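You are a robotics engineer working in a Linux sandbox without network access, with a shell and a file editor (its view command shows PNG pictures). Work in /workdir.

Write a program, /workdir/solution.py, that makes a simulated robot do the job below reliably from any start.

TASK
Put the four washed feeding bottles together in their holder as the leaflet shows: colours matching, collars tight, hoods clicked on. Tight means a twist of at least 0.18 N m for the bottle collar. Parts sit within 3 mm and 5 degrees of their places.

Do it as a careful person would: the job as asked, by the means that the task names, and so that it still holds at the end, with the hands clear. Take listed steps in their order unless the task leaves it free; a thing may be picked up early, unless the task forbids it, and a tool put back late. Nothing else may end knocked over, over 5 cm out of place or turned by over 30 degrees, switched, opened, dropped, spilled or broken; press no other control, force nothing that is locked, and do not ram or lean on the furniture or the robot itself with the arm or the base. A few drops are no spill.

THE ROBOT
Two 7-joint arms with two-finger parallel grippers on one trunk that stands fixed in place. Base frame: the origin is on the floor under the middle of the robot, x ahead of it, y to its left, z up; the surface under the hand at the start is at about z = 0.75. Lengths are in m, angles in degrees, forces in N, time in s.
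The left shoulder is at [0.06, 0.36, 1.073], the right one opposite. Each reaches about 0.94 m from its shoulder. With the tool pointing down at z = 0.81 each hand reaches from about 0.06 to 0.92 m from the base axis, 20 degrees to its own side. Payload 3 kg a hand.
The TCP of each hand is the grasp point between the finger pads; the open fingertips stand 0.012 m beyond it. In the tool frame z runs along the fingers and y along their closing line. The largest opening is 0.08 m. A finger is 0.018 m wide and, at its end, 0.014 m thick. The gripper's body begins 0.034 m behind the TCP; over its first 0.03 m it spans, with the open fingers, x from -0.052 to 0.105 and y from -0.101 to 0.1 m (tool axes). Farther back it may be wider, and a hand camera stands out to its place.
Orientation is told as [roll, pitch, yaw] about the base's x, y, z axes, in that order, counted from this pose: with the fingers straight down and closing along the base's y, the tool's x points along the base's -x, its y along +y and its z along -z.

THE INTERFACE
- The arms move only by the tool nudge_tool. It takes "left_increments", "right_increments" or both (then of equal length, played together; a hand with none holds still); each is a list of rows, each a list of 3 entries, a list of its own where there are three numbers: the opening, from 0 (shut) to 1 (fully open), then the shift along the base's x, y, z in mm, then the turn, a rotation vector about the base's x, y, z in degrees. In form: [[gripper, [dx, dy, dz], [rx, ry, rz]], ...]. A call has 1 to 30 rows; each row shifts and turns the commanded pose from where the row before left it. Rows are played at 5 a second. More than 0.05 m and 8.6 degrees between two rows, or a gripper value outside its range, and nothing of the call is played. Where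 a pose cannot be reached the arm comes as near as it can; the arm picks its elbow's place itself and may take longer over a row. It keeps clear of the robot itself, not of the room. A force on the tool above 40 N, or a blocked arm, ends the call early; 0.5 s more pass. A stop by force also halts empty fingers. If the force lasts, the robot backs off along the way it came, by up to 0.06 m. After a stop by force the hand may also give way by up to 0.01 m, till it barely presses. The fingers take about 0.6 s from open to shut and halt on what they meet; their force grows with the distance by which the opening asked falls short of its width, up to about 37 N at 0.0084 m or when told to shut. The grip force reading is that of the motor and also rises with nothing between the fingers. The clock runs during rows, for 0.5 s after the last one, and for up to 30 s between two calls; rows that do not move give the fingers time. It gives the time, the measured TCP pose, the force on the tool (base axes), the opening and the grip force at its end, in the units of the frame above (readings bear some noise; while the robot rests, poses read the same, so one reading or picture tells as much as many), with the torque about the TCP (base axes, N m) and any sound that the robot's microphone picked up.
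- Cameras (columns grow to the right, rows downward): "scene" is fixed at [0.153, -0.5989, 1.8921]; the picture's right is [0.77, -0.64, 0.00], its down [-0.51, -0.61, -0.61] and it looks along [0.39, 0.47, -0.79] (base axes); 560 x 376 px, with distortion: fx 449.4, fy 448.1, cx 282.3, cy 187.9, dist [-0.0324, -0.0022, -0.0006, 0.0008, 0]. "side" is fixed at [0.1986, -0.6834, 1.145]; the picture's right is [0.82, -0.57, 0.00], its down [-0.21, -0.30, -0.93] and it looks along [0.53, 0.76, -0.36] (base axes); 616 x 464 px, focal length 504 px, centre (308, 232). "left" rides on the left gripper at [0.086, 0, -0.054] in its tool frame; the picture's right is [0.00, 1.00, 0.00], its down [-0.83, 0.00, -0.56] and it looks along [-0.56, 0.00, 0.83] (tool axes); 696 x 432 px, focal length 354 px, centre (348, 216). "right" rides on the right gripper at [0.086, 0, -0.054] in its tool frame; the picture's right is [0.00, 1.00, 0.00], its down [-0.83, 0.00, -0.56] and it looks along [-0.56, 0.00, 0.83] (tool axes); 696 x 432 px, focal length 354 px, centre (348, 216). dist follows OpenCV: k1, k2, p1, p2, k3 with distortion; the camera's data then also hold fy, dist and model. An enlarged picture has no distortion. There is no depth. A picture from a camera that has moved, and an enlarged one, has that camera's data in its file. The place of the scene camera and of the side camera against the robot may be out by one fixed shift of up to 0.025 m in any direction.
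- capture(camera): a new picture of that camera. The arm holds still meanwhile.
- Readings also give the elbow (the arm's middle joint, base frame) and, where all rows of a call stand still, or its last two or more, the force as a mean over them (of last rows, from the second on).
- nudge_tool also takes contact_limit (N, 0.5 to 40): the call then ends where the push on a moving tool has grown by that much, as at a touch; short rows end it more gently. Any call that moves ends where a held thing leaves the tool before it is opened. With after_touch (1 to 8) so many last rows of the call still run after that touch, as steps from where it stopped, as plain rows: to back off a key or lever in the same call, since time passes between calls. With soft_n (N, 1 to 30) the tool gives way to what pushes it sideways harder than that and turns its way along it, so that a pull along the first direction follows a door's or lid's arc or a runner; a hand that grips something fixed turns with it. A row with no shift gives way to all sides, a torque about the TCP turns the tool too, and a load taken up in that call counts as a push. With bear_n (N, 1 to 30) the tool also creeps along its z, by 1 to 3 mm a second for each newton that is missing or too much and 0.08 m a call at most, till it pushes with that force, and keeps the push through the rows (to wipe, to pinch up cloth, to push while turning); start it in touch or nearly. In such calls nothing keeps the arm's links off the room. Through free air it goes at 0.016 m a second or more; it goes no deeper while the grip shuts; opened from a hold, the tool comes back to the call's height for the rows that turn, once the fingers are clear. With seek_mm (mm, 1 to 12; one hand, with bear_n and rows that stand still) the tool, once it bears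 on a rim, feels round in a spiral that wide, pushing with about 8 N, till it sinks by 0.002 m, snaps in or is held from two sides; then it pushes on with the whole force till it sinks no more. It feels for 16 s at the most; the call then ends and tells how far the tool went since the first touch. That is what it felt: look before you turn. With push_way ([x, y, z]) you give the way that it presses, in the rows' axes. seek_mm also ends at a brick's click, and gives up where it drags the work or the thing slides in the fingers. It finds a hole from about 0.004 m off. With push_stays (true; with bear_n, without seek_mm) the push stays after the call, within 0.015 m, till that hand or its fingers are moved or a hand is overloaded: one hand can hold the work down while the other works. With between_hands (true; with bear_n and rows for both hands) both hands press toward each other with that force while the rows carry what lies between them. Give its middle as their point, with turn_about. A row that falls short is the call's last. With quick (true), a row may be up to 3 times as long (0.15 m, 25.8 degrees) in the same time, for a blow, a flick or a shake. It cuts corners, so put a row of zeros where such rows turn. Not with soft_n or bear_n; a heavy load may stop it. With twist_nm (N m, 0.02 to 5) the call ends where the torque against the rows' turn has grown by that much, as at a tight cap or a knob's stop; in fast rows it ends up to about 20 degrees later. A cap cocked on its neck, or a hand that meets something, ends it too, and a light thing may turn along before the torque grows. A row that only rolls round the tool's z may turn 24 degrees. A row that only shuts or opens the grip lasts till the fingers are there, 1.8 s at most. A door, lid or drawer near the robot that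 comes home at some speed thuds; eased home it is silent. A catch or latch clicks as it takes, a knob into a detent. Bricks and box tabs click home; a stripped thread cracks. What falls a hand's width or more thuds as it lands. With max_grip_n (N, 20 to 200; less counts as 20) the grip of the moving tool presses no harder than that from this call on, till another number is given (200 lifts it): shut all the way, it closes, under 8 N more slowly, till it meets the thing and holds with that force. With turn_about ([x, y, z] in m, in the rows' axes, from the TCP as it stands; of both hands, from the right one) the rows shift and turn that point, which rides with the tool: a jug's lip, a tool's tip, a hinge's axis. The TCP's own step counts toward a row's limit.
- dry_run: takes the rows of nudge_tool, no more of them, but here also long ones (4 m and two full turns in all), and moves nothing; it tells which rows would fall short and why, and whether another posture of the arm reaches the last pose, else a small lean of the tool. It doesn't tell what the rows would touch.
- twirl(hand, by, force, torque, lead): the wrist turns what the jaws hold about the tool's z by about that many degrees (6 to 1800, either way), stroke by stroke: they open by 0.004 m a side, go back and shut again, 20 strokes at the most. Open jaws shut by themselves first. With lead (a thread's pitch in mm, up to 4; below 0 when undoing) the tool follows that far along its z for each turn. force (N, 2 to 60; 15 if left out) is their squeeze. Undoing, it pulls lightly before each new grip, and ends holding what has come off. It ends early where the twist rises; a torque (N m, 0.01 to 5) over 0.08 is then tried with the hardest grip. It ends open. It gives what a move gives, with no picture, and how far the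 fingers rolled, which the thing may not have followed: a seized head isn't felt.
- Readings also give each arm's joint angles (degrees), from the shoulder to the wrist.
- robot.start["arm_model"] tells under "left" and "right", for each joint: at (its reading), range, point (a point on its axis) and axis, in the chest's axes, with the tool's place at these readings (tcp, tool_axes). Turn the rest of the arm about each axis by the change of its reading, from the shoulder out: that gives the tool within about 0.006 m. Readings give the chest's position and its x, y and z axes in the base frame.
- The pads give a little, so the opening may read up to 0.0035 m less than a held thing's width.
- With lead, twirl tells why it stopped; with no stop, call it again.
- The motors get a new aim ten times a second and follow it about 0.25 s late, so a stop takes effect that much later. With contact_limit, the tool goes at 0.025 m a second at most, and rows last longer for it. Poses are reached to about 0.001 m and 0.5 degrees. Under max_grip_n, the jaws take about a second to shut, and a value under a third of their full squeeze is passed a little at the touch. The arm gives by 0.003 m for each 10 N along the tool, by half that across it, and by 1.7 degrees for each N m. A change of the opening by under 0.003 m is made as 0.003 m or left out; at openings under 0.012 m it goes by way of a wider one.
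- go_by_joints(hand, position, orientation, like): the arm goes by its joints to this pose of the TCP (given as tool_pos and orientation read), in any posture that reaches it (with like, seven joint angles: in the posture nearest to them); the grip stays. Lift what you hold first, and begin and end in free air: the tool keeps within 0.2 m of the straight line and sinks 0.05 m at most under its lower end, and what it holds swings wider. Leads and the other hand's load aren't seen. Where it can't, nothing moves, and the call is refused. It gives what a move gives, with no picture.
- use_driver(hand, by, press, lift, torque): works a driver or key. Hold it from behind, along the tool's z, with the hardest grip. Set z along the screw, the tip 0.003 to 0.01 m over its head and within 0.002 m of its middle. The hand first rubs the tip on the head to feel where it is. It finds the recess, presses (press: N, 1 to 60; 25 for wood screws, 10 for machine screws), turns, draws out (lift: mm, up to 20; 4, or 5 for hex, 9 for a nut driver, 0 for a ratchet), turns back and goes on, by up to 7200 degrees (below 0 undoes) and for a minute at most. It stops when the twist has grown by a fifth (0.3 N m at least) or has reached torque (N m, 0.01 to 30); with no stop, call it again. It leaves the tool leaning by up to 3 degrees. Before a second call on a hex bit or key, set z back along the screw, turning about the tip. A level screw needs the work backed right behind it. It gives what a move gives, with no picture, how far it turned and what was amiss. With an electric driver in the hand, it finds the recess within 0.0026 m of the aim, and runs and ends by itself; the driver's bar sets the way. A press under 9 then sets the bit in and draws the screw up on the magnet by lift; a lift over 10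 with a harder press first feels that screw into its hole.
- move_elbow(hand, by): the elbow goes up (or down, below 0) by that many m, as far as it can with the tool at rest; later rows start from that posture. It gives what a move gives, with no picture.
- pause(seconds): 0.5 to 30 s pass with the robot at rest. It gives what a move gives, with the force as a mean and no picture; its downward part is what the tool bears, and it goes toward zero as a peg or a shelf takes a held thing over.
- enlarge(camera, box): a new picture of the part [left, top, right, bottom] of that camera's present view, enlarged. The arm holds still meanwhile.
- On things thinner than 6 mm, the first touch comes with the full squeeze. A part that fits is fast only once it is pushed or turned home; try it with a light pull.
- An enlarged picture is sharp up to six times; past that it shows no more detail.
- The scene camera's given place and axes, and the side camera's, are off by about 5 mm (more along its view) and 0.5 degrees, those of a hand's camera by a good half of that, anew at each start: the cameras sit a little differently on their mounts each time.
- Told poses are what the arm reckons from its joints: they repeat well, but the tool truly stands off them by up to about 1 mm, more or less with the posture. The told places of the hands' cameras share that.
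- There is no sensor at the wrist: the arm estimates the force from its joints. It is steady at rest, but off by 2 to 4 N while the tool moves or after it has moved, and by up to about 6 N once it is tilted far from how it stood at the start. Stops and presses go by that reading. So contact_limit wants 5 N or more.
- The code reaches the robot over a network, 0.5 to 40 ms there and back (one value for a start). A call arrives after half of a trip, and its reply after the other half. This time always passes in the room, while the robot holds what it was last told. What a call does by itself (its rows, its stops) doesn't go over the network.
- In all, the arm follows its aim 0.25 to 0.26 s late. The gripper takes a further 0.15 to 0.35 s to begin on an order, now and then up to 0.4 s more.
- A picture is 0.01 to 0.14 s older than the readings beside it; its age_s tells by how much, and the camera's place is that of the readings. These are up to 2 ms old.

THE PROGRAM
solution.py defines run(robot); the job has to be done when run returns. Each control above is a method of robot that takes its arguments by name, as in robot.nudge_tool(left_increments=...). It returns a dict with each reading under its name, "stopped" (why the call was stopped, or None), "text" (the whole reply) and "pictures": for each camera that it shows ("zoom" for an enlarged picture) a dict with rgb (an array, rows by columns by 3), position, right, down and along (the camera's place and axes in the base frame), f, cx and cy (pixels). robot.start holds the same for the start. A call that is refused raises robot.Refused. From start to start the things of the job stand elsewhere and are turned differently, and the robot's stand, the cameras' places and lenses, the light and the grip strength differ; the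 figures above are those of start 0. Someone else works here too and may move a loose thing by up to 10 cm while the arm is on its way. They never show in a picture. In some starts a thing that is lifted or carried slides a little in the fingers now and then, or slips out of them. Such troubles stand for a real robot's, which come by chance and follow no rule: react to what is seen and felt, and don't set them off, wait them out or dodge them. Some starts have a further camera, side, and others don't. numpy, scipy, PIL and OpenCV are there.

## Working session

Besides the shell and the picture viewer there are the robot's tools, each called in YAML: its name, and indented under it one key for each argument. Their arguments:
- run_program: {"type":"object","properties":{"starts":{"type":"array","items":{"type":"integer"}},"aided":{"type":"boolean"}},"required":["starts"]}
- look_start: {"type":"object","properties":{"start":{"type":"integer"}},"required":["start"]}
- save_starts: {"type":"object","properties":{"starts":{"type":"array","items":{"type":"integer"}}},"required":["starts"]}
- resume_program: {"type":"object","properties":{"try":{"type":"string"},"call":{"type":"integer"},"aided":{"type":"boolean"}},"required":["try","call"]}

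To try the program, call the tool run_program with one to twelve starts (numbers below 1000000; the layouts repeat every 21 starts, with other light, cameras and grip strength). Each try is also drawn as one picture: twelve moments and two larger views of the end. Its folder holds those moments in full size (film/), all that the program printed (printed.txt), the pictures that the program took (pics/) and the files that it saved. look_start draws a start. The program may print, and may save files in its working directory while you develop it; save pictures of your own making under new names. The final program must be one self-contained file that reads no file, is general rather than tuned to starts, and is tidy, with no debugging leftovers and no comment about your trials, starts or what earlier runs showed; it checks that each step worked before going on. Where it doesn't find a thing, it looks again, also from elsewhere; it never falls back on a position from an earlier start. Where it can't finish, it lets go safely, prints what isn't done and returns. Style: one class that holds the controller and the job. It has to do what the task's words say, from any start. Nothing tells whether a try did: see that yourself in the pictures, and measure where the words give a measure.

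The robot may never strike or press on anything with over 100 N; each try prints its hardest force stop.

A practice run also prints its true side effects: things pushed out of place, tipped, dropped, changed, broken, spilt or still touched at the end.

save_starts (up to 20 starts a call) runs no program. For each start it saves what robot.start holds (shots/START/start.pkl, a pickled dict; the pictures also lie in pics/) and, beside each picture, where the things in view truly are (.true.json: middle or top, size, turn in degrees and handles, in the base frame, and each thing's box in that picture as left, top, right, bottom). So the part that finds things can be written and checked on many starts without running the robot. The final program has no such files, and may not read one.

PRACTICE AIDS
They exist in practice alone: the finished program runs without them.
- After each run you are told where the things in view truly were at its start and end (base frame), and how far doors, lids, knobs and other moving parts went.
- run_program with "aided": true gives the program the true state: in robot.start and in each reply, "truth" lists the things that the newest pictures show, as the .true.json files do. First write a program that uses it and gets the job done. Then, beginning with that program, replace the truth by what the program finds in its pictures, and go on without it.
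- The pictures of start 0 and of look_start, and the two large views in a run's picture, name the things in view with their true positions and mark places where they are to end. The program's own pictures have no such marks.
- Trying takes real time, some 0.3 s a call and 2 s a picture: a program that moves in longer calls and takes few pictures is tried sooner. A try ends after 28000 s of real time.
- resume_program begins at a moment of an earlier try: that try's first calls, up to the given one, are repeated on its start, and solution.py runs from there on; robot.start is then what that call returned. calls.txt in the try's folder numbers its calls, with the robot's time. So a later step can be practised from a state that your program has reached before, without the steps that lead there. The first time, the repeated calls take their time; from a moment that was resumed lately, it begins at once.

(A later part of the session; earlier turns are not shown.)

```bash
cd /workdir; cat src/b_vision.py
```

```text
TABLE, MAT, PLATE = .750, .758, .760        # heights of the table top, the mats and the holder's plate
BLOCK_TOP, BLOCK_PITCH = .826, .08          # height and spacing of the drying blocks
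RING_PITCH = .0782                          # spacing of the holder's rings
LEAFLET = .416, .31, np.radians(60)         # its width, length and lean
COLOURS = ('pink', 'blue', 'yellow', 'green')
TINTS = {'tube': 'white', 'teat': 'amber'}  # the parts that fit any bottle
CAMERA = np.array([.086, 0, -.054])         # the hand camera's place and line of sight in the tool frame
SIGHT = np.array([-.563, 0, .826])

# Every part is round: its section as (radius, height) in mm, and the tilts at which it may be found.
SECTIONS = {
    'ring': [(26, 0), (29.2, 0), (29.3, 24), (26, 24)],
    'bottle': [(0, 0), (23, 0), (24.9, 2.5), (24.9, 87.2), (23.9, 89.4), (18.5, 96), (18.5, 112), (14.8, 112), (14.8, 2), (0, 2)],
    'tube': [(0, 0), (4, 0), (4, 60), (12, 60), (14.5, 66), (17.5, 66), (17.5, 69), (7.5, 69), (7.5, 80.6), (6, 82), (0, 82)],
    'teat': [(0, 0), (18, 0), (18, 2.9), (12.5, 2.9), (12.5, 16.2), (11.6, 18), (5.8, 24.2), (5.3, 26), (5.7, 33),
             (4.7, 35.2), (2.3, 36.8), (0, 37.5)],
    'collar': [(0, 0), (24.6, 0), (24.6, 13), (21.6, 13), (21.6, 18.7), (20.6, 20), (13, 20), (13, 1), (0, 1)],
    'hood': [(22.5, 0), (24.3, 0), (24.3, 27), (16.3, 44.8), (13.2, 46.7), (0, 46.7), (0, 45), (15, 44), (22.5, 27)],
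}
TILTS = {'bottle': [0, 20, 45, 65, 90, 180], 'tube': [0, 78], 'teat': [0, 22, 112], 'collar': [0, 15, 90, 180],
         'hood': [0, 15, 90, 115, 180]}
LYING = {'bottle': 90, 'tube': 78, 'teat': 112, 'collar': 90, 'hood': 90}
FLOORS = {('ring', 0): [PLATE], ('tube', 0): [TABLE, MAT, MAT + 8 * MM], ('tube', 78): [TABLE, MAT]}

# Edges of a finger pad that the hand camera sees: both ends in mm from the pad's middle, and the way outward.
PAD_EDGES = [((9, 2, 9.1), (9, 8, 9.1), (0, 0, 1)), ((9, 9.25, -4), (9, 9.25, 7), (0, 1, 0)),
             ((-8.8, 3, -5.7), (-8.8, 7.5, -5.7), (-1, 0, 0)), ((-7, 8.4, -5.7), (6, 8.4, -5.7), (0, 1, 0))]

# For each colour: its range of hue, its least saturation, and the mix of L, a, b and chroma that is higher
# on such a part than around it.
PALETTE = {'pink': (310, 376, .15, (0, 1, -.3, 0)), 'blue': (200, 275, .13, (0, 0, -1, 0)),
           'green': (68, 160, .17, (0, -1, 0, 0)), 'yellow': (35, 62, .4, (0, -.3, 1, 0)),
           'amber': (27, 46, .38, (0, .5, 1, 0)), 'white': (0, 0, .25, (.45, 0, 0, -.3))}


def make_shape(section):
    corners = np.array(section, float) * MM
    sides = np.roll(corners, -1, 0) - corners
    solid = np.zeros((int(corners[:, 1].max() * 1e4) + 21, int(corners[:, 0].max() * 1e4) + 11), np.uint8)
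    cv2.fillPoly(solid, [np.round(corners * 1e4 + [0, 10]).astype(np.int32)], 1)
    body = np.zeros((600, 300), np.uint8)
    cv2.fillPoly(body, [np.round(corners / MM + [0, 200]).astype(np.int32)], 1)
    body = np.maximum.accumulate(body[:, ::-1], 1)[:, ::-1]
    gap = cv2.distanceTransform(1 - body, cv2.DIST_L2, 5) - cv2.distanceTransform(body.copy(), cv2.DIST_L2, 5)
    return Record(corners=corners, sides=sides, normals=unit(np.c_[sides[:, 1], -sides[:, 0]]), gap=gap * MM,
                  solid=cv2.erode(solid, np.ones((5, 5), np.uint8)) > 0, radius=corners[:, 0].max(),
                  height=corners[:, 1].max(), probes={})


SHAPES = {kind: make_shape(section) for kind, section in SECTIONS.items()}


def make_part(kind, colour, base, axis=UP):
    return Record(kind=kind, colour=colour, p=np.array(base, float), a=unit(axis), squash=np.eye(3), quality=0.)


def make_box(centre, axes, half):
    points = centre + lattice(-np.array(half), half, 7) @ axes
    return Record(kind='box', p=np.array(centre), axes=axes, half=np.array(half), points=points)


def lattice(low, high, count=2):
    """Evenly spaced points that fill a box; by default its corners."""
    return np.array(np.meshgrid(*np.linspace(low, high, count).T)).reshape(3, -1).T


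def middle(part):
    return part.p + part.a * SHAPES[part.kind].height / 2


def depth_below(kind, a):
    """How far a part with this axis reaches down from its base point."""
    r, z = SHAPES[kind].corners.T
    return np.max(r * np.hypot(a[..., :1], a[..., 1:2]) - z * a[..., 2:], axis=-1)


def gap_to(part, points):
    """Distance of points from the surface of a part or box, below zero inside it."""
    d = points - part.p
    if part.kind == 'box':
        beyond = np.abs(d @ part.axes.T) - part.half
        return np.linalg.norm(np.maximum(beyond, 0), axis=-1) + np.minimum(beyond.max(-1), 0)
    z = d @ part.a
    r = np.sqrt(np.maximum(np.einsum('...i,...i', d, d) - z * z, 0))
    return SHAPES[part.kind].gap[np.clip(z / MM + 200.5, 0, 599).astype(int), np.minimum(r / MM + .5, 299).astype(int)]


def pierces(shape, points, ways, steps):
    """Whether rays in a part's own frame pass through its material."""
    Q = points[:, None] + ways[:, None] * steps[..., None]
    r = np.minimum(np.hypot(Q[..., 0], Q[..., 1]) * 1e4, shape.solid.shape[1] - 1).astype(int)
    return shape.solid[np.clip(Q[..., 2] * 1e4 + 10, 0, shape.solid.shape[0] - 1).astype(int), r].any(1)


def contour(shape, out, up, spacing):
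    """The edges of a shape seen from (out, 0, up): points, tangents, normals, and which lie on its silhouette."""
    rows = []
    for (r, z), side, before, after in zip(shape.corners, shape.sides, np.roll(shape.normals, 1, 0), shape.normals):
        count = int(2 * np.pi * r / spacing)
        angle = (np.arange(count) + .5) * 2 * np.pi / max(count, 1)
        lit0, lit1 = (n[0] * (out * np.cos(angle) - r) + n[1] * (up - z) > 0 for n in (before, after))
        rim = (lit0 != lit1) & (before[0] * after[1] > before[1] * after[0])
        keep = rim | (lit0 & lit1 & (before @ after < .8))
        rows.append(np.broadcast_arrays(r, z, angle[keep], *unit(before + after), 0, rim[keep]))
        grazing = (after[0] * r - after[1] * (up - z)) / (after[0] * out + 1e-12)
        if after[0] > .05 and abs(grazing) < 1:
            count = round(np.linalg.norm(side) / spacing)
            s = (np.arange(count) + .5) / max(count, 1)
            rows += [np.broadcast_arrays(r + s * side[0], z + s * side[1], sign * np.arccos(grazing), *after, 1, 1)
                     for sign in (1, -1)]
    r, z, angle, nr, nz, straight, rim = np.hstack(rows)
    c, s = np.cos(angle), np.sin(angle)
    P, N = np.c_[r * c, r * s, z], np.c_[nr * c, nr * s, nz]
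    T = np.where(straight[:, None] > 0, np.c_[-nz * c, -nz * s, nr], np.c_[-s, c, 0 * c])
    ways = unit([out, 0, up] - P)
    steps = np.r_[np.arange(.8, 6, .7), np.arange(6, 30, 1.5), np.arange(30, 1e3 * shape.height + 25, 3)] * MM
    seen = ~pierces(shape, P, ways, steps)
    P, T, N, ways = P[seen], T[seen], N[seen], ways[seen]
    outward = unit(np.cross(T, ways))
    return P, outward * np.sign(np.sum(outward * N, 1))[:, None], T, (rim[seen] > 0) & ~pierces(shape, P, -ways, steps)


def facing(a, to_eye):
    """Axes of a part with z along a and x toward the eye, as rows."""
    x = unit(to_eye - np.sum(to_eye * a, -1, keepdims=True) * a + 1e-9)
    return np.stack([x, np.cross(a, x), a], -2)


def outline(part, eye, spacing):
    """The part's edges as seen from the eye, in the base frame."""
    axes = facing(part.a, eye - part.p)
    out, _, up = axes @ (eye - part.p)
    P, N, T, silhouette = contour(SHAPES[part.kind], out, up, spacing)
    return part.p + P @ axes @ part.squash, N @ axes, T @ axes, silhouette


def hidden(points, eye, parts):
    """Which points lie behind one of the parts or boxes."""
    behind, ways, far = np.zeros(len(points), bool), unit(eye - points), np.linalg.norm(eye - points, axis=1)
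    for part in parts:
        if part.kind == 'box':
            ends = [(k * part.half - (points - part.p) @ part.axes.T) / (ways @ part.axes.T + 1e-9) for k in (-1, 1)]
            behind |= np.maximum(np.min(ends, 0).max(1), MM) < np.minimum(np.max(ends, 0).min(1), far)
            continue
        shape, to_part = SHAPES[part.kind], middle(part) - points
        along, size = np.sum(to_part * ways, 1), np.hypot(shape.radius, shape.height / 2)
        near = (np.linalg.norm(to_part - along[:, None] * ways, axis=1) < size) & (along > -size) & (along < far + size)
        if near.any():
            axes = np.vstack([across(part.a), part.a]).T
            steps = np.clip(along[near, None] + np.arange(-size, size, 1.5 * MM), 1.5 * MM, far[near, None])
            behind[near] |= pierces(shape, (points[near] - part.p) @ axes, ways[near] @ axes, steps)
    return behind


def make_view(picture, lens, tool, opening):
    """A picture of a hand camera, with the colour balance and mounting error in lens, taken at this tool pose."""
    rgb = picture['rgb']
    if picture.get('dist') is not None:
        K = np.array([[picture['f'], 0, picture['cx']], [0, picture.get('fy', picture['f']), picture['cy']], [0, 0, 1]])
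        rgb = cv2.undistort(rgb, K, np.array(picture['dist']), None, K + np.diag([0, K[0, 0] - K[1, 1], 0]))
    view = Record(rgb=rgb, lens=lens, tool=tool, opening=opening, f=picture['f'], told=np.array(picture['position']),
                  centre=np.array([picture['cx'], picture['cy']]) - .5,
                  told_axes=turn(rotvec(np.array([picture['right'], picture['down'], picture['along']]))))
    develop(view)
    return view


def develop(view):
    """Work out what follows from a view's picture and lens."""
    rgb = cv2.GaussianBlur(view.rgb.astype(np.float32) / 255 * view.lens.gain.astype(np.float32), (0, 0), .8).clip(0, 1)
    view.lab, view.hsv, view.tint = cv2.cvtColor(rgb, cv2.COLOR_RGB2Lab), cv2.cvtColor(rgb, cv2.COLOR_RGB2HSV), [None]
    aim(view)
    view.clear = np.zeros(rgb.shape[:2], np.uint8)
    view.clear[3:-3, 3:-3] = 1
    for sign in (1, -1):
        pad = lattice([-11, -.5, -11], [11, 15.5, 14])
        for finger in (pad, np.vstack([lattice([-11, 8, -9], [11, 16, -8]), lattice([-12, 8, -34], [12, 29, -27])])):
            points = (finger * MM + [0, view.opening / 2, 0]) * [1, sign, 1]
            blot(view.clear, view, view.tool[0] + points @ view.tool[1].T)


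def aim(view):
    view.eye = view.told + view.lens.shift @ view.told_axes
    view.axes = turn(-view.lens.twist) @ view.told_axes


def project(view, points):
    Q = (points - view.eye) @ view.axes.T
    return Q[..., :2] / np.maximum(Q[..., 2:], .01) * view.f + view.centre


def blot(mask, view, points):
    ahead = points[(points - view.eye) @ view.axes[2] > .02]
    if len(ahead):
        cv2.fillConvexPoly(mask, cv2.convexHull(np.round(project(view, ahead)).astype(np.int32)), 0)


def sample(image, pixels, smooth=cv2.INTER_NEAREST):
    """The image's values at these pixels, zero outside it."""
    flat = pixels.reshape(-1, 2).astype(np.float32)
    padded = np.vstack([flat, np.zeros((-len(flat) % 1024 + 1024, 2), np.float32)]).reshape(-1, 1024, 2)
    values = cv2.remap(image, padded, None, smooth).reshape(-1, *image.shape[2:])
    return values[:len(flat)].reshape(pixels.shape[:-1] + image.shape[2:])


def colour_map(view, colour):
    """For each pixel: the colour's strength, and whether its hue and saturation fit."""
    if view.tint[0] != colour:
        low, high, least, mix = PALETTE[colour]
        hue, saturation, _ = cv2.split(view.hsv)
        strength = np.dstack([view.lab, np.hypot(view.lab[..., 1], view.lab[..., 2])]) @ np.float32(mix)
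        fits = ((hue - low) % 360 < high - low) & (saturation > least) if high else saturation < least
        view.tint = colour, np.dstack([strength, fits.astype(np.float32)])
    return view.tint[1]


def unexplained(view, parts):
    """Mask of the pixels that show neither the fingers nor one of the parts or boxes."""
    mask = view.clear.copy()
    angle = np.linspace(0, 2 * np.pi, 16, endpoint=False)
    for part in parts:
        if part.kind == 'box':
            blot(mask, view, part.points)
            continue
        circle = np.c_[np.cos(angle), np.sin(angle)] @ across(part.a)
        rims = [part.p + z * part.a + r * circle for r, z in SHAPES[part.kind].corners]
        for first, second in zip(rims, rims[1:]):
            blot(mask, view, np.vstack([first, second]))
    return mask


def probes(shape, elevation, distance):
    """Pairs of points just inside and outside a shape's silhouette, counted from its middle."""
    if (elevation, distance) not in shape.probes:
        angle, far = np.radians(elevation * 8 + 4), .1 * 1.5 ** distance
        P, N, _, silhouette = contour(shape, far * np.sin(angle), far * np.cos(angle) + shape.height / 2, 2 * MM)
        pick = np.flatnonzero(silhouette)
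        pick = pick[np.linspace(0, len(pick) - 1, 48).astype(int)]
        P = P[pick] - UP * shape.height / 2
        shape.probes[elevation, distance] = np.float32(np.vstack([P - 2 * MM * N[pick], P + 2 * MM * N[pick]]))
    return shape.probes[elevation, distance]


def match(kind, colour, views, masks, middles, axes):
    """For rows of poses: how well a silhouette of that colour shows there, from 0 to 1."""
    total, seen = np.zeros(len(middles)), np.full(len(middles), .25)
    for view, mask in zip(views, masks):
        image = np.dstack([colour_map(view, colour), mask.astype(np.float32)])
        to_eye = view.eye - middles
        far = np.linalg.norm(to_eye, axis=1)
        pixels = project(view, middles)
        inside = np.all(np.abs(pixels - view.centre) < view.centre + 10, 1)
        elevation = np.minimum(np.degrees(np.arccos(np.clip(np.sum(to_eye * axes, 1) / far, -1, 1))) // 8, 21)
        group = np.where(inside, elevation * 10 + np.round(np.log(far / .1) / np.log(1.5)).clip(0, 5), -1).astype(int)
        for key in np.unique(group[inside]):
            rows = group == key
            Q = probes(SHAPES[kind], *divmod(key, 10)) @ np.float32(facing(axes[rows], to_eye[rows]) @ view.axes.T)
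            Q -= np.float32(to_eye[rows] @ view.axes.T)[:, None]
            inner, outer = np.split(sample(image, Q[..., :2] / Q[..., 2:] * view.f + np.float32(view.centre)), 2, 1)
            visible = inner[..., 2] * outer[..., 2]
            total[rows] += np.mean(visible * inner[..., 1] * np.clip((inner[..., 0] - outer[..., 0]) / 10, 0, 1), 1)
            seen[rows] += np.mean(visible, 1)
    return total / seen


def grid(centre, reach, step):
    x, y = (np.arange(-r, r + step / 2, step) for r in np.broadcast_to(reach, 2))
    return np.stack(np.meshgrid(x + centre[0], y + centre[1], indexing='ij'), -1)


def at_height(xy, z):
    return np.concatenate([xy, np.full(xy.shape[:-1] + (1,), z)], -1)


def mosaic(views, masks, images, points):
    """The mean over the views of what their images show at these points, and how many views see each."""
    total = count = 0
    for view, mask, image in zip(views, masks, images):
        values = sample(np.dstack([image * mask, mask]).astype(np.float32), project(view, points))
        total, count = total + values[..., 0], count + values[..., 1]
    return total / np.maximum(count, 1), count
< truncated lines 282-363 >
...[:, None] & (strength[:, 4:] > strength[:, :-4] + 2), .3, 1)
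    best = np.argmax(sure * peak ** .3 * np.exp(-.5 * (place / spread) ** 2), 1)[:, None]
    return np.take_along_axis(place, best, 1)[:, 0], np.take_along_axis(sure, best, 1)[:, 0]


def best_shift(view, colour, pixels, normals, reach, inset):
    """The shift of a silhouette in the picture, within reach (pixels), at which it best meets its colour."""
    shifts = grid((0, 0), reach, max(1., inset / 2)).reshape(-1, 1, 2)
    inner, outer = (sample(colour_map(view, colour), pixels + shifts + k * inset * normals) for k in (-1, 1))
    scores = np.mean(inner[..., 1] * np.clip((inner[..., 0] - outer[..., 0]) / 12, 0, 1), 1)
    scores *= 1 - .1 * np.sum(shifts[:, 0] ** 2, 1) / reach ** 2
    near = np.linalg.norm(shifts[:, 0] - shifts[scores.argmax(), 0], axis=1) < 2 * inset
    weights = near * np.maximum(scores - .9 * scores.max(), 0) + 1e-9
    return weights @ shifts[:, 0] / weights.sum(), scores.max()


def measure(view, colour, points, outward, tangents, silhouette, spread, reach=0.):
    """Edge equations of model points in a view: the way that each would move its edge, the offset (m) and a weight."""
    pixels = project(view, points)
    scale = view.f / ((points - view.eye) @ view.axes[2])
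    normals = unit(project(view, points + tangents * 1e-4) - pixels)[:, ::-1] * [1, -1]
    normals *= np.sign(np.sum((project(view, points + outward * 1e-4) - pixels) * normals, 1))[:, None]
    ways = normals @ view.axes[:2] - np.outer(np.sum(normals * (pixels - view.centre), 1) / view.f, view.axes[2])
    if reach:
        edge = slice(None, None, 1 + silhouette.sum() // 80)
        shift, score = best_shift(view, colour, pixels[silhouette][edge], normals[silhouette][edge],
                                  reach * scale.mean(), 1.6 * MM * scale.mean())
        return ways, normals @ shift / scale, np.full(len(points), score ** 3)
    width = max(spread * scale.mean(), .8)
    offsets, sure = edge_offsets(view, colour, pixels, normals, silhouette, width)
    return ways, offsets / scale, sure / (1 + (offsets / width) ** 2) ** 2


def pad_edges(view):
    """Edges of the black finger pads, which mark the tool frame in the picture."""
    rows = [[(point * MM + [0, view.opening / 2, 0]) * mirror, np.multiply(outward, mirror), unit(np.subtract(b, a)) * mirror]
            for a, b, outward in PAD_EDGES for point in np.linspace(a, b, 12) for mirror in ([1, 1, 1], [1, -1, 1])]
    points, outward, tangents = np.swapaxes(rows, 0, 1) @ view.tool[1].T
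    return view.tool[0] + points, outward, tangents, np.zeros(len(points), bool)


def visible_edges(part, view, others):
    """The part's edges that neither the fingers nor other things hide, or None if too few show."""
    far, size = np.linalg.norm(view.eye - middle(part)), SHAPES[part.kind].radius + SHAPES[part.kind].height
    if np.any(np.abs(project(view, middle(part)) - view.centre) > view.centre + view.f * size / far):
        return None
    edges = outline(part, view.eye, max(MM, far / 150))
    keep = sample(view.clear, project(view, edges[0])) > 0
    keep &= ~hidden(edges[0], view.eye, [other for other in others if other is not part])
    return [column[keep] for column in edges] if edges[3][keep].sum() >= 10 else None


def shift_parts(parts, shift, twist, pivot):
    for part in parts:
        part.p, part.a = pivot + shift + turn(twist) @ (part.p - pivot), turn(twist) @ part.a


def fit(groups, views, around=(), reach=0., doubt=(30, 30, 30, 40, 40, 40), frame=None, lenses=()):
    """Move each rigid group of parts till its edges meet those in the views; correct the given lenses as well.

    reach is how far off the groups may be at first. doubt tells the errors to expect in their place (mm) and
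    turn (degrees), in the base axes about their middles, or else in the frame, which is a place and its axes.
    """
    count, parts = len(groups), sum(groups, [])
    pivots = [frame[0] if frame else np.mean([middle(part) for part in group], 0) for group in groups]
    firm = np.kron(np.eye(2), frame[1] if frame else np.eye(3)) / np.r_[np.multiply(doubt[:3], MM), np.radians(doubt[3:])]
    stiffness = block_diag(*[firm @ firm.T] * count, *[np.diag([.005 ** -2] * 3 + [.005 ** -2] * 3)] * len(lenses))
    moved = np.concatenate([np.zeros(6 * count)] + [np.r_[lens.shift, lens.twist] for lens in lenses])
    for stage in [[(reach, 2.5), (.6 * reach, 2.5)]] * bool(reach) + [[(0, 1.5), (0, 1)], [(0, .7), (0, .5), (0, .35), (0, .35)]]:
        sightings = [(view, i, part, visible_edges(part, view, [*parts, *around]))
                     for view in views for i in range(count) for part in groups[i]]
        sightings += [(view, None, None, pad_edges(view)) for view in views if lenses]
        sightings = [sighting for sighting in sightings if sighting[3]]
        for coarse, spread in stage:
            H, g, support = stiffness.copy(), -stiffness @ moved, {id(part): np.zeros(2) for part in parts}
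            for view, i, part, edges in sightings:
                ways, offsets, weights = measure(view, part and part.colour, *edges, spread * MM, coarse * bool(part))
                J = np.zeros((len(ways), len(moved) // 6, 6))
                if part:
                    J[:, i] = np.c_[ways, np.cross(edges[0] - pivots[i], ways)]
                    support[id(part)] += np.sum(weights * (.5 + .5 * edges[3])), np.sum(.5 + .5 * edges[3])
                for k in [k for k, lens in enumerate(lenses) if lens is view.lens]:
                    J[:, count + k] = -np.c_[ways @ view.axes.T, np.cross(edges[0] - view.eye, ways) @ view.axes.T]
                J, weights = J.reshape(len(ways), -1), weights / np.sum((edges[0] - view.eye) ** 2 * 1e-4, 1)
                H += J.T @ (J * weights[:, None])
                g += J.T @ (weights * offsets)
            step = np.linalg.solve(H, g).reshape(-1, 2, 3)
            moved += step.ravel()
            for view, i, part, edges in sightings:
                if part:
                    edges[0] = pivots[i] + step[i, 0] + (edges[0] - pivots[i]) @ turn(step[i, 1]).T
            for i in range(count):
                shift_parts(groups[i], *step[i], pivots[i])
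                pivots[i] = pivots[i] + step[i, 0]
            for lens, (shift, twist) in zip(lenses, moved.reshape(-1, 2, 3)[count:].copy()):
                lens.shift, lens.twist = shift, twist
            for view in views:
                aim(view)
    for part in parts:
        part.quality = support[id(part)][0] / (support[id(part)][1] + 5)


def refine(part, views, around, reach, doubt):
    """Fit one part, starting from several tilts as well as from its own pose."""
    half, others = SHAPES[part.kind].height / 2, [thing for thing in around if thing is not part]
    axes = [part.a, part.a, *unit(part.a + np.vstack([across(part.a), -across(part.a)]) * min(.33, .006 / half))]
    trials = [make_part(part.kind, part.colour, middle(part) - a * half, a) for a in axes + [UP] * int(part.a[2] > .8)]
    for trial in trials:
        fit([[trial]], views, others, reach * (trial is not trials[0]), doubt)
    best = max(trials, key=lambda trial: trial.quality + .05 * (trial.a[2] > .9995) + .02 * (trial is trials[0]))
    part.p, part.a, part.quality = best.p, best.a, best.quality


def fit_held(hold, view):
    """The part between the pads as the view shows it. It may have slid or swung there, but not across the pads."""
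    (p, R), trials = view.tool, []
    for reach, slide, swing in [(0, 0, 0)] + [(3, slide, swing) for slide in (0, 4, 9) for swing in (0, -.13, .13)]:
        flat = R @ turn([0, swing, 0]) * [1, 0, 1]
        part = make_part(hold.kind, hold.colour, p + flat @ (hold.p - slide * MM * UP @ R), flat @ hold.a)
        if hold.grip.ask:
            part.squash = np.eye(3) - max(1 - view.opening / hold.grip.width, 0) * np.outer(R[:, 1], R[:, 1])
        fit([[part]], [view], (), reach * MM, (3, .4, 3, 1, 6, 1), (p, R))
        trials.append((part.quality - np.linalg.norm(middle(part) - p - R @ middle(hold)) / .1, part))
    return max(trials, key=lambda trial: trial[0])[1]


def showing(part, views, around):
    """How well the part's silhouette shows in the views at its supposed place."""
    masks = [unexplained(view, [thing for thing in around if thing is not part and
                                np.linalg.norm(view.eye - thing.p) < np.linalg.norm(view.eye - part.p)]) for view in views]
    return match(part.kind, part.colour, views, masks, middle(part)[None], part.a[None])[0]


def row_of_rings(found):
    """The feet of the four rings, from the parts found for each colour; None unless three of them agree."""
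    best, most, anchors = None, 2, [(k, part.p[:2]) for k, parts in enumerate(found) for part in parts]
    for (i, first), (j, second) in permutations(anchors, 2):
        row = first + np.outer(np.arange(4) - i, unit((second - first) * (j - i))) * RING_PITCH
        count = sum(max(0, 1 - (np.linalg.norm(place - row[k]) / .02) ** 2) for k, place in anchors)
        if count > most:
            best, most = at_height(row, PLATE), count
    return best


def balance(views):
    """Colour gains that make the whitest things in these views neutral."""
    pixels = np.vstack([view.rgb[::4, ::4].reshape(-1, 3) for view in views]).astype(float)
    pixels = pixels[pixels.max(1) < 250]
    white = np.median(pixels[pixels.min(1) >= np.percentile(pixels.min(1), 97)], 0)
    return white.mean() / white


def pad_shift(views):
    """Roughly how far the camera of these views sits from its told place, by where the black pads show."""
    view, light = views[0], np.log(np.mean([view.lab[..., 0] for view in views], 0) + 5)
    (points, outward, _, _), best = pad_edges(view), np.zeros(3)
    for step in (1.2 * MM, .3 * MM):
        shifts = best + step * np.stack(np.meshgrid(*map(np.arange, (-7, -7, -14), (8, 8, 15))), -1).reshape(-1, 1, 3)
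        inner, outer = (sample(light, project(view, points + k * (step + .3 * MM) * outward - shifts @ view.axes))
                        for k in (-1, 1))
        best = shifts[np.mean(np.clip(outer - inner, 0, .8) - .1 * inner, 1).argmax(), 0]
    return view.lens.shift + best


def leaflet_corners(x, y, yaw):
    """Corners of the leaflet's face, for rows of places of its lower edge."""
    width, length, lean = LEAFLET
    foot, back, left = at_height(np.stack([x, y], -1), TABLE), heading(yaw), heading(yaw + np.pi / 2) * width / 2
    rise = length * (back * np.cos(lean) + UP * np.sin(lean))
    return np.stack([foot + left, foot - left, foot - left + rise, foot + left + rise], -2)


def find_leaflet(views, holder):
    """The leaflet on its stand behind the holder, as a box."""
    best, span = np.r_[holder[:2] + [.23, 0], 0], np.array([.11, .16, .4])
    for _ in range(3):
        places = lattice(best - span, best + span, 15)
        corners, scores = leaflet_corners(*places.T), 0
        sides = np.roll(corners, -1, 1) - corners
        edges = (corners + np.linspace(.04, .8, 10)[:, None, None, None] * sides)[:, :, [0, 1, 3]]
        inward = unit(np.roll(sides, -1, 1))[:, [0, 1, 3]] * (3 * MM + span[0] / 14)
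        for view in views:
            image = np.dstack([colour_map(view, 'white'), view.clear.astype(np.float32)])
            inner, outer = (sample(image, project(view, edges + k * inward)) for k in (1, -1))
            paper = inner[..., 1] * np.clip((inner[..., 0] - outer[..., 0]) / 12, 0, 1)
            scores += np.sum(inner[..., 2] * outer[..., 2] * (paper - .3), (0, 2))
        best, span = places[scores.argmax()], span / 3
    corners = leaflet_corners(*best)
    axes = unit([corners[1] - corners[0], corners[3] - corners[0]])
    axes = np.vstack([axes, np.cross(*axes)])
    return make_box(corners.mean(0) - .06 * axes[2], axes, (LEAFLET[0] / 2, LEAFLET[1] / 2, .06))


def find_holes(views, masks, centre, reach):
    """Places that may be drying blocks, told by the dark hole in the grey top of each."""
    holes = []
    for view in views:
        size = 1 + 2 * int(view.f * 7 * MM / (view.eye[2] - BLOCK_TOP))
        top = cv2.morphologyEx(view.lab[..., 0], cv2.MORPH_CLOSE, np.ones((size, size), np.uint8))
        holes.append((view.lab[..., 0] < .55 * top) & (top > 15))
    xy = grid(centre, reach, MM * 1.5)
    share, seen = mosaic(views, masks, holes, at_height(xy, BLOCK_TOP))
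    score, found = (cv2.blur(share, (4, 4)) - cv2.blur(share, (13, 13))) * (seen > 1.5), []
    while score.max() > .4:
        found.append(xy.reshape(-1, 2)[score.argmax()])
        score[np.linalg.norm(xy - found[-1], axis=2) < .02] = 0
    return found


def row_of_blocks(places):
    """The drying blocks as boxes: the row of four that meets most of these places, or all such rows."""
    rows, places = [], at_height(np.reshape(places, (-1, 2)), (MAT + BLOCK_TOP) / 2)
    for first, second in permutations(places, 2):
        way, steps = unit(second - first), np.linalg.norm(second - first) / BLOCK_PITCH
        if steps > .5 and abs(steps - round(steps)) < .06:
            for lead in range(4 - round(steps)):
                row = first + np.outer(np.arange(4) - lead, way) * BLOCK_PITCH
                rows.append((np.sum(np.linalg.norm(row[:, None] - places, axis=2).min(1) < 6 * MM), row, way))
    blocks, most = [], max([row[0] for row in rows], default=0)
    for count, row, way in rows:
        for place in row:
            if count == most and all(gap_to(block, place) > 0 for block in blocks):
                blocks.append(make_box(place, np.array([way, np.cross(UP, way), UP]), (.012, .012, BLOCK_TOP - place[2])))
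    return blocks


def map_floor(views, masks, centre):
    """A map of the table that tells bare wood from mats and whatever else is not."""
    wood = [(np.abs(view.hsv[..., 0] - 35) < 13) & (view.hsv[..., 1] > .17) for view in views]
    xy = grid(centre, (.4, .75), 2 * MM)
    share, seen = mosaic(views, [cv2.erode(mask, np.ones((7, 7))) for mask in masks], wood, at_height(xy, TABLE + 4 * MM))
    nearest = ndimage.distance_transform_edt(seen < .5, return_distances=False, return_indices=True)
    bare = ndimage.binary_opening(share[tuple(nearest)] > .5, iterations=2)
    patches = ndimage.label(ndimage.binary_opening(~bare, iterations=4))[0]
    covered = ndimage.binary_dilation((patches > 0) & (np.bincount(patches.ravel())[patches] > 2500))
    return Record(xy=xy, bare=bare & (seen > .5), height=np.where(covered, MAT, TABLE))


def floor_under(floor, points):
    cells = np.clip((points[..., :2] - floor.xy[0, 0]) / (2 * MM) + .5, 0, np.array(floor.height.shape) - 1).astype(int)
    return floor.height[cells[..., 0], cells[..., 1]]


def holder_base(rings):
    """The plate under the rings, as a box."""
    row = unit((rings[0].p - rings[-1].p) * [1, 1, 0])
    centre = at_height(np.mean([ring.p[:2] for ring in rings], 0), TABLE + 5 * MM)
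    return make_box(centre, np.array([np.cross(row, UP), row, UP]), (.04, .153, .005))
```

```bash
cd /workdir; cat src/c_planning.py
```

```text
STEPS = ('bottle', 'tube', 'teat', 'collar', 'hood')
SEATS = {'bottle': 0, 'tube': .046, 'teat': .115, 'collar': .101, 'hood': .1145}     # heights above the ring's foot
THREAD = .0055                              # how far a collar goes down its thread
HOVER = .07                                 # height over a grip from which the hand looks at it
COLLAR_GRIP = .1215                         # TCP height above the ring's foot at which the palm clears the teat
SIDE_POSTURE = np.radians([8, 40, 1, 109, -139, 66, -16])       # of an arm that holds a bottle from the side


def make_grip(low, first, last, width, ask):
    """A way to take a part, in mm: how low on its axis the pads may go, the stretch that they bear on, the width
    there and the opening to ask for."""
    return Record(low=low * MM, stretch=np.arange(first, last) * MM, width=width * MM, ask=ask * MM,
                  clear=(width + 12) * MM)


GRIPS = {'ring': [make_grip(5, 0, 24, 58.6, 0)], 'bottle': [make_grip(74, 10, 87, 50, 0)],
         'tube': [make_grip(71, 69, 81, 15, 0), make_grip(28, 0, 60, 8, 0)], 'teat': [make_grip(4.6, 3, 17, 25, 21.5)],
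         'collar': [make_grip(2.5, 0, 13, 49.2, 0)], 'hood': [make_grip(8, 0, 27, 48.6, 46.5)]}


def holds_of(kind):
    """The ways in which a part may sit between the pads: its base point and axis in the tool frame."""
    holds = []
    for grip in GRIPS[kind]:
        for slant in np.radians(np.arange(-135, 136, 15)):
            a = np.array([np.sin(slant), 0, -np.cos(slant)])
            holds.append(Record(kind=kind, grip=grip, a=a, p=-a * (grip.low + MM * (12 * abs(a[2]) + 9 * abs(a[0])))))
    return holds


HOLDS = {kind: holds_of(kind) for kind in GRIPS}


def hand_balls(opening, hold=None):
    """The hand and what it holds as balls in the tool frame: rows of x, y, z and radius. The pads come first."""
    half = opening / MM / 2
    balls = [(x, s * (half + y), z, 0) for z in (12, 3, -6) for x in (-9, 0, 9) for y in (0, 14) for s in (1, -1)]
    balls += [(x, s * (half + y), z, 0) for y, z in ((4, -15), (18, -15), (4, -25), (22, -25), (26, -33))
              for x in (-10, 0, 10) for s in (1, -1)]
    for y in np.linspace(-94, 94, 14):
        side = np.interp(abs(y), [60, 94], [22, 16])
        balls += [(x, y, -42, 8) for x in np.linspace(-side, side, 4)]
        balls += [(x, y, z, 8) for x in np.linspace(-side, side, 2 + (abs(y) > 90)) for z in (-58, -75, -92)]
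    balls += [(-40, y, z, 12) for y in (-6, 6) for z in (-53, -68, -82)]
    balls += [(91, y, -60, 17) for y in (-6, 6)] + [(74, 0, -69, 8), (58, 0, -77, 8), (42, 0, -86, 8)]
    balls += [(x, y, -125, 28) for x in (-10, 10) for y in (-62, 62)] + [(0, 0, z, 45) for z in (-140, -170, -200, -230)]
    balls = np.array(balls) * MM
    if hold:
        shape = SHAPES[hold.kind]
        heights = np.linspace(0, shape.height, 2 + int(shape.height / shape.radius))
        balls = np.vstack([balls, np.c_[hold.p + np.outer(heights, hold.a), np.full(len(heights), shape.radius)]])
    return balls


def placed(balls, p, R):
    """The centres of the balls for rows of tool poses."""
    return p[:, None] + balls[:, :3] @ R.swapaxes(1, 2)


def clearance(centres, radii, things, lifts=(0,)):
    """For rows of balls, raised by each of the lifts: their least distance from the things, up to 3 cm."""
    gap = np.full(len(centres), .03)
    for thing in things:
        near = np.nonzero(gap_to(thing, centres) - radii < .03)
        for lift in lifts:
            np.minimum.at(gap, near[0], gap_to(thing, centres[near] + lift * UP) - radii[near[1]])
    return gap


def headroom(centres, radii, floor):
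    """For rows of balls: their least height over the table and the mats."""
    return np.min(centres[..., 2] - radii - floor_under(floor, centres), 1)


def tool_poses(hold, goal, R, floor):
    """Tool poses all round the goal that put the hold onto it, the first nearest to R, with the fingertips kept
    off the table; and how far each was raised for that."""
    R = turn(np.outer(np.radians(np.arange(0, 360, 15)), goal.a)) @ least_turn(R @ hold.a, goal.a) @ R
    p = goal.p - R @ hold.p
    tips = np.vstack([hand_balls(opening)[:12] for opening in (hold.grip.clear, hold.grip.width)])
    raised = np.maximum(2 * MM - headroom(placed(tips, p, R), 0, floor), 0)
    return p + np.outer(raised, UP), R, raised


def pad_contact(grip, part, p, R):
    """For rows of tool poses: along what length the pads would bear on the part."""
    line = (part.p + np.outer(grip.stretch, part.a) - p[:, None]) @ R
    return MM * np.sum((np.abs(line[..., 0]) < 8.5 * MM) & (np.abs(line[..., 2] - 3 * MM) < 8.5 * MM), 1)


def strain(arm, p, R, things, seed=None):
    """For rows of tool poses: a cost that grows near the arm's limits, infinite where the arm can't come down
    to the pose or its wrist meets something."""
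    q, reached, places = inverse(arm, np.vstack([p, p + .12 * UP]), np.vstack([R, R]), seed)
    wrist, elbow = places[:len(p), 5], places[:len(p), 3]
    centres = np.stack([places[:len(p), 6], wrist, .7 * wrist + .3 * elbow], 1)
    free = (clearance(centres, np.array([.055, .06, .06]), things) > 5 * MM) & (centres[..., 2].min(1) > TABLE + .06)
    room = np.degrees(np.minimum(q - arm.limits[:, 0] - np.radians([0, 0, 0, 28, 0, 0, 0]), arm.limits[:, 1] - q)).min(1)
    folded = np.maximum(.3 - np.min([stretch(arm, p + lift * UP, R) for lift in (0, .1, .2)], 0), 0)
    return np.where(free & reached.reshape(2, -1).all(0), 8 / room.reshape(2, -1).min(0) + (folded / .02) ** 2, np.inf)


def rate(arm, p, R, opening, things, own, floor, seed=None):
    """For rows of tool poses that the hand comes straight down to: their cost, infinite where it can't be done.
    The own things are those that it works on, and may come closer to."""
    balls, cost, lifts = hand_balls(opening), np.full(len(p), np.inf), (0, .01, .022, .036, .052, .07)
    centres, radii = placed(balls, p, R), balls[:, 3]
    gap = np.minimum(clearance(centres, radii, things, lifts), clearance(centres, radii, own, lifts) + 6 * MM)
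    gap = np.minimum(gap, 4 * headroom(centres, radii, floor))
    free = gap > 2.5 * MM
    if free.any():
        cost[free] = 10 * MM / gap[free] + strain(arm, p[free], R[free], things + own, seed)
    return cost


def screened(goal, p, R, things):
    """For rows of tool poses: what share of the goal the camera misses while the hand hovers over the pose."""
    eyes = (p + HOVER * UP + R @ CAMERA)[:, None]
    ways = goal.p + np.outer([.1, .5, .9], goal.a * SHAPES[goal.kind].height) - eyes
    lines = eyes[:, None] + ways[:, :, None] * np.linspace(.05, .9, 14)[:, None]
    blocked = clearance(lines.reshape(-1, 14, 3), np.zeros(14), things).reshape(-1, 3) < 3 * MM
    return np.mean(blocked | (np.sum(unit(ways) * (R @ SIGHT)[:, None], 2) < np.cos(np.radians(29))), 1)


def approaches(arm, holds, goal, things, own, floor, R=DOWNWARD):
    """For each hold: the tool poses all round the goal, and their costs."""
    p, R, raised = (np.array(column) for column in zip(*[tool_poses(hold, goal, R, floor) for hold in holds]))
    tilt, cost = tilt_of(-R[..., 2]), np.full(raised.shape, np.inf)
    fair = (tilt < 78) & (np.linalg.norm(p - arm.point[1], axis=2) < 1)
    for grip in GRIPS[goal.kind]:
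        rows = fair & np.array([hold.grip is grip for hold in holds])[:, None]
        rows[rows] = (raised[rows] == 0) | (pad_contact(grip, goal, p[rows], R[rows]) > 4.5 * MM)
        if rows.any():
            cost[rows] = rate(arm, p[rows], R[rows], grip.clear, things, own, floor)
    rows = cost < np.inf
    cost[rows] += 5 * screened(goal, p[rows], R[rows], things) ** 2
    crossing = np.maximum(-arm.side * p[..., 1] - .1, 0)
    return p, R, cost + (tilt / 40) ** 2 + raised / (3 * MM) + crossing / .1


def side_poses(stack, angles):
    """Poses of the hand that holds a bottle from the side, coming along these headings (degrees)."""
    R = tool_axes(angles + 180, 87)
    return at_height(stack[1 if len(stack) > 1 else 0].p[:2] - 4 * MM * R[:, :2, 2], stack[0].p[2] + .052), R


def stance(arms, stacks, colour, things, floor):
    """How one hand best holds a bottle from the side while the other turns its collar: the cost, that hand and
    its heading."""
    row = stacks[COLOURS[0]][0].p - stacks[COLOURS[-1]][0].p
    angles = np.degrees(np.arctan2(-row[0], row[1])) + np.array([0., -3, 3, -6, 6])
    top = np.tile(stacks[colour][0].p + COLLAR_GRIP * UP, (2 * len(angles), 1))
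    own, best = sum(stacks.values(), []), (np.inf, None, None)
    for hand in SIDE:
        cost = strain(arms[OTHER[hand]], top, tool_axes(np.r_[angles + 192, angles + 168]), []).reshape(2, -1).max(0)
        if cost.min() < np.inf:
            cost += rate(arms[hand], *side_poses(stacks[colour], angles), .066, things, own, floor, SIDE_POSTURE)
        if cost.min() < best[0]:
            best = cost.min(), hand, angles[cost.argmin()]
    return best


def plate_outline(rings):
    """Points round the edge of the holder's plate."""
    plate, angle = holder_base(rings), np.linspace(0, 2 * np.pi, 24, endpoint=False)
    circle = .04 * np.c_[np.cos(angle), np.sin(angle), 0 * angle]
    return plate.p + np.vstack([circle + [0, y, 0] for y in np.linspace(-.113, .113, 9)]) @ plate.axes


def stack_up(ring, kinds):
    """A ring with these parts in their places."""
    return [ring] + [make_part(kind, TINTS.get(kind, ring.colour), ring.p + SEATS[kind] * UP) for kind in kinds]


def holder_shift(arms, rings, loose, fixtures, floor):
    """The least slide and turn of the holder after which both hands can work on every bottle, or None."""
    centre, moves = np.mean([ring.p for ring in rings], 0), []
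    for shift in at_height(grid((0, 0), 4, 1).reshape(-1, 2) / 100, 0):
        moves += [(shift, twist * UP) for twist in np.radians(np.arange(-20, 21, 4)) if np.linalg.norm(shift) < .042]
    moves.sort(key=lambda move: np.hypot(np.linalg.norm(move[0]), .12 * move[1][2]))
    rim, order, best = plate_outline(rings), list(COLOURS), (np.inf, None)
    room = min(8 * MM, clearance(rim[None], np.zeros(len(rim)), loose + fixtures)[0] - MM)
    for shift, twist in moves:
        path = np.array([centre + s * shift + (rim - centre) @ turn(s * twist).T for s in (.5, 1)])
        if (clearance(path, np.zeros(len(rim)), loose + fixtures).min() < room
                or np.sum(floor_under(floor, path[1]) > TABLE) > np.sum(floor_under(floor, rim) > TABLE)):
            continue
        stacks = {ring.colour: stack_up(make_part('ring', ring.colour, ring.p), ('bottle', 'teat')) for ring in rings}
        shift_parts(sum(stacks.values(), []), shift, twist, centre)
        worst = 0
        for colour in order:
            worst = max(worst, stance(arms, stacks, colour, fixtures, floor)[0])
            if worst >= best[0]:
                order.sort(key=lambda other: other != colour)
                break
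        else:
            best = worst, (shift, twist)
            if worst < 2.2:
                break
    return best[1]


def free_spots(floor, things, near, radius):
    """Places of bare table with room for a thing of this radius, the nearest to a point first."""
    room = ndimage.distance_transform_edt(floor.bare)[::10, ::10] * 2 * MM
    points = at_height(floor.xy[::10, ::10][room > radius + .015], TABLE)
    points = points[clearance(points[:, None] + .02 * UP, np.array([radius]), things) > .025]
    spots = []
    for point in points[np.argsort(np.linalg.norm(points - near, axis=1))]:
        if len(spots) < 14 and all(np.linalg.norm(point - spot) > .05 for spot in spots):
            spots.append(point)
    return spots


def resting(part, spot, tilt, angle):
    """The part as it would rest on the table with its middle over the spot, its top tilted toward a heading."""
    a = heading(np.float64(angle)) * np.sin(np.radians(tilt)) + UP * np.cos(np.radians(tilt))
    base = spot - a * [1, 1, 0] * SHAPES[part.kind].height / 2 + UP * depth_below(part.kind, a)
    return make_part(part.kind, part.colour, base, a)
```

```bash
cd /workdir; sed -n 278,368p src/b_vision.py
```

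```text
    for view, mask, image in zip(views, masks, images):
        values = sample(np.dstack([image * mask, mask]).astype(np.float32), project(view, points))
        total, count = total + values[..., 0], count + values[..., 1]
    return total / np.maximum(count, 1), count


def standing_out(view, colour):
    """Where a patch of the colour, no bigger than a part, stands out from what lies around it."""
    strength, fits = cv2.split(colour_map(view, colour))
    size = int(view.f * (.045 if colour in ('white', 'amber') else .075) / max(view.eye[2] - MAT, .1))
    return fits * (cv2.morphologyEx(strength, cv2.MORPH_TOPHAT, np.ones((size, size), np.uint8)) > 7)


def climb(kind, colour, views, masks, centre, axis):
    """The part that matches best near a pose, with its score."""
    random, half = np.random.default_rng(0), SHAPES[kind].height / 2
    for size in (4, 3, 2, 1.5, 1):
        steps = random.normal(size=(120, 6)) * size * (random.random((120, 6)) < .6)
        steps[0] = 0
        steps[:, 2] *= len(views) > 1
        middles = centre + steps[:, :3] * MM
        axes = unit(axis + steps[:, 3:] * (kind != 'ring') * MM / max(half, .02))
        scores = match(kind, colour, views, masks, middles, axes)
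        centre, axis = middles[scores.argmax()], axes[scores.argmax()]
    part = make_part(kind, colour, centre - axis * half, axis)
    part.score = scores.max()
    return part


def search(kind, colour, views, masks, centre, reach, tilts=(0,), count=1, known=()):
    """For each tilt, the likeliest parts of this kind and colour that rest on the table within reach of the centre."""
    shape, xy, found = SHAPES[kind], grid(centre, reach, 3 * MM), []
    patches = [standing_out(view, colour) for view in views]
    for tilt in tilts:
        turns = max(1, round(np.sin(np.radians(tilt)) * (12 + shape.height * 300)))
        ways = unit(heading(np.arange(turns) * 2 * np.pi / turns) * np.sin(np.radians(tilt)) + UP * np.cos(np.radians(tilt)))
        for floor in FLOORS.get((kind, tilt), [TABLE + 4 * MM]):
            points = at_height(xy, floor + depth_below(kind, ways[0]) + ways[0, 2] * shape.height / 2)
            thick = UP * 27 * MM * (kind == 'tube' and not tilt)
            share, seen = mosaic(views, masks, patches, points + thick)
            width = 3 if kind == 'tube' and tilt else 17 if kind in ('ring', 'collar') else int(shape.radius / 3e-3)
            share = cv2.blur(share * (seen > 0), (width, width))
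            for other in known:
                share[gap_to(other, points) < .3 * shape.radius * (kind != 'tube')] = 0
            cells = points[share > max(.08, np.sort(share, None)[-min(share.size, 1200 if tilt else 4000)])]
            middles, axes = np.repeat(cells, turns, 0), np.tile(ways, (len(cells), 1))
            scores = match(kind, colour, views, masks, middles, axes)
            for _ in range(count):
                if scores.max(initial=0) > .2:
                    best = scores.argmax()
                    found.append(climb(kind, colour, views, masks, middles[best], axes[best]))
                    scores[np.linalg.norm(middles - middles[best], axis=1) < .025] = 0
    return found


def search_perched(kind, colour, views, masks, tops):
    """For each of these base points, the likeliest part of this kind and colour that rests there, straight or askew."""
    random, half, found = np.random.default_rng(0), SHAPES[kind].height / 2, []
    for top in tops:
        size = random.random((1500, 1)) * (np.arange(1500) > 0)[:, None]
        axes = unit(UP + size * random.normal(size=(1500, 3)) * [.4, .4, 0])
        middles = top + half * axes + size * random.normal([0, 0, .008], .007, (1500, 3))
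        best = match(kind, colour, views, masks, middles, axes).argmax()
        found.append(climb(kind, colour, views, masks, middles[best], axes[best]))
    return found


def overlap(part, other):
    """Whether two parts would take up the same room."""
    axis = part.p + np.outer(np.linspace(.25, .75, 5), part.a * SHAPES[part.kind].height)
    return np.sum(gap_to(other, axis) < (0 if part.kind == 'tube' else .3 * SHAPES[part.kind].radius)) > 1


def edge_offsets(view, colour, pixels, normals, silhouette, spread):
    """How far along the normals the picture's nearest edges lie (pixels), and how sure each is."""
    s = np.arange(-int(3 * spread + 3), int(3 * spread + 3) + 1.)
    line = pixels[:, None] + normals[:, None] * s[:, None]
    aside = 1.5 * normals[:, None, ::-1] * [-1, 1]
    profile = sum(sample(view.lab, line + k * aside, cv2.INTER_LINEAR) for k in (-1, 0, 1)) / 3
    slope = np.linalg.norm(profile[:, 2:] - profile[:, :-2], axis=2) / 2
    before, peak, after = slope[:, :-2], slope[:, 1:-1], slope[:, 2:]
    place = s[2:-2] + np.clip(.5 * (before - after) / np.minimum(before - 2 * peak + after, -1e-6), -1, 1)
    sure = ((peak >= before) & (peak > after)) * peak ** 2 / (peak ** 2 + 2.)
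    if colour:
        strength = sample(colour_map(view, colour), line, cv2.INTER_LINEAR)[..., 0]
        sure *= np.where(silhouette[:, None] & (strength[:, 4:] > strength[:, :-4] + 2), .3, 1)
    best = np.argmax(sure * peak ** .3 * np.exp(-.5 * (place / spread) ** 2), 1)[:, None]
    return np.take_along_axis(place, best, 1)[:, 0], np.take_along_axis(sure, best, 1)[:, 0]


def best_shift(view, colour, pixels, normals, reach, inset):
```

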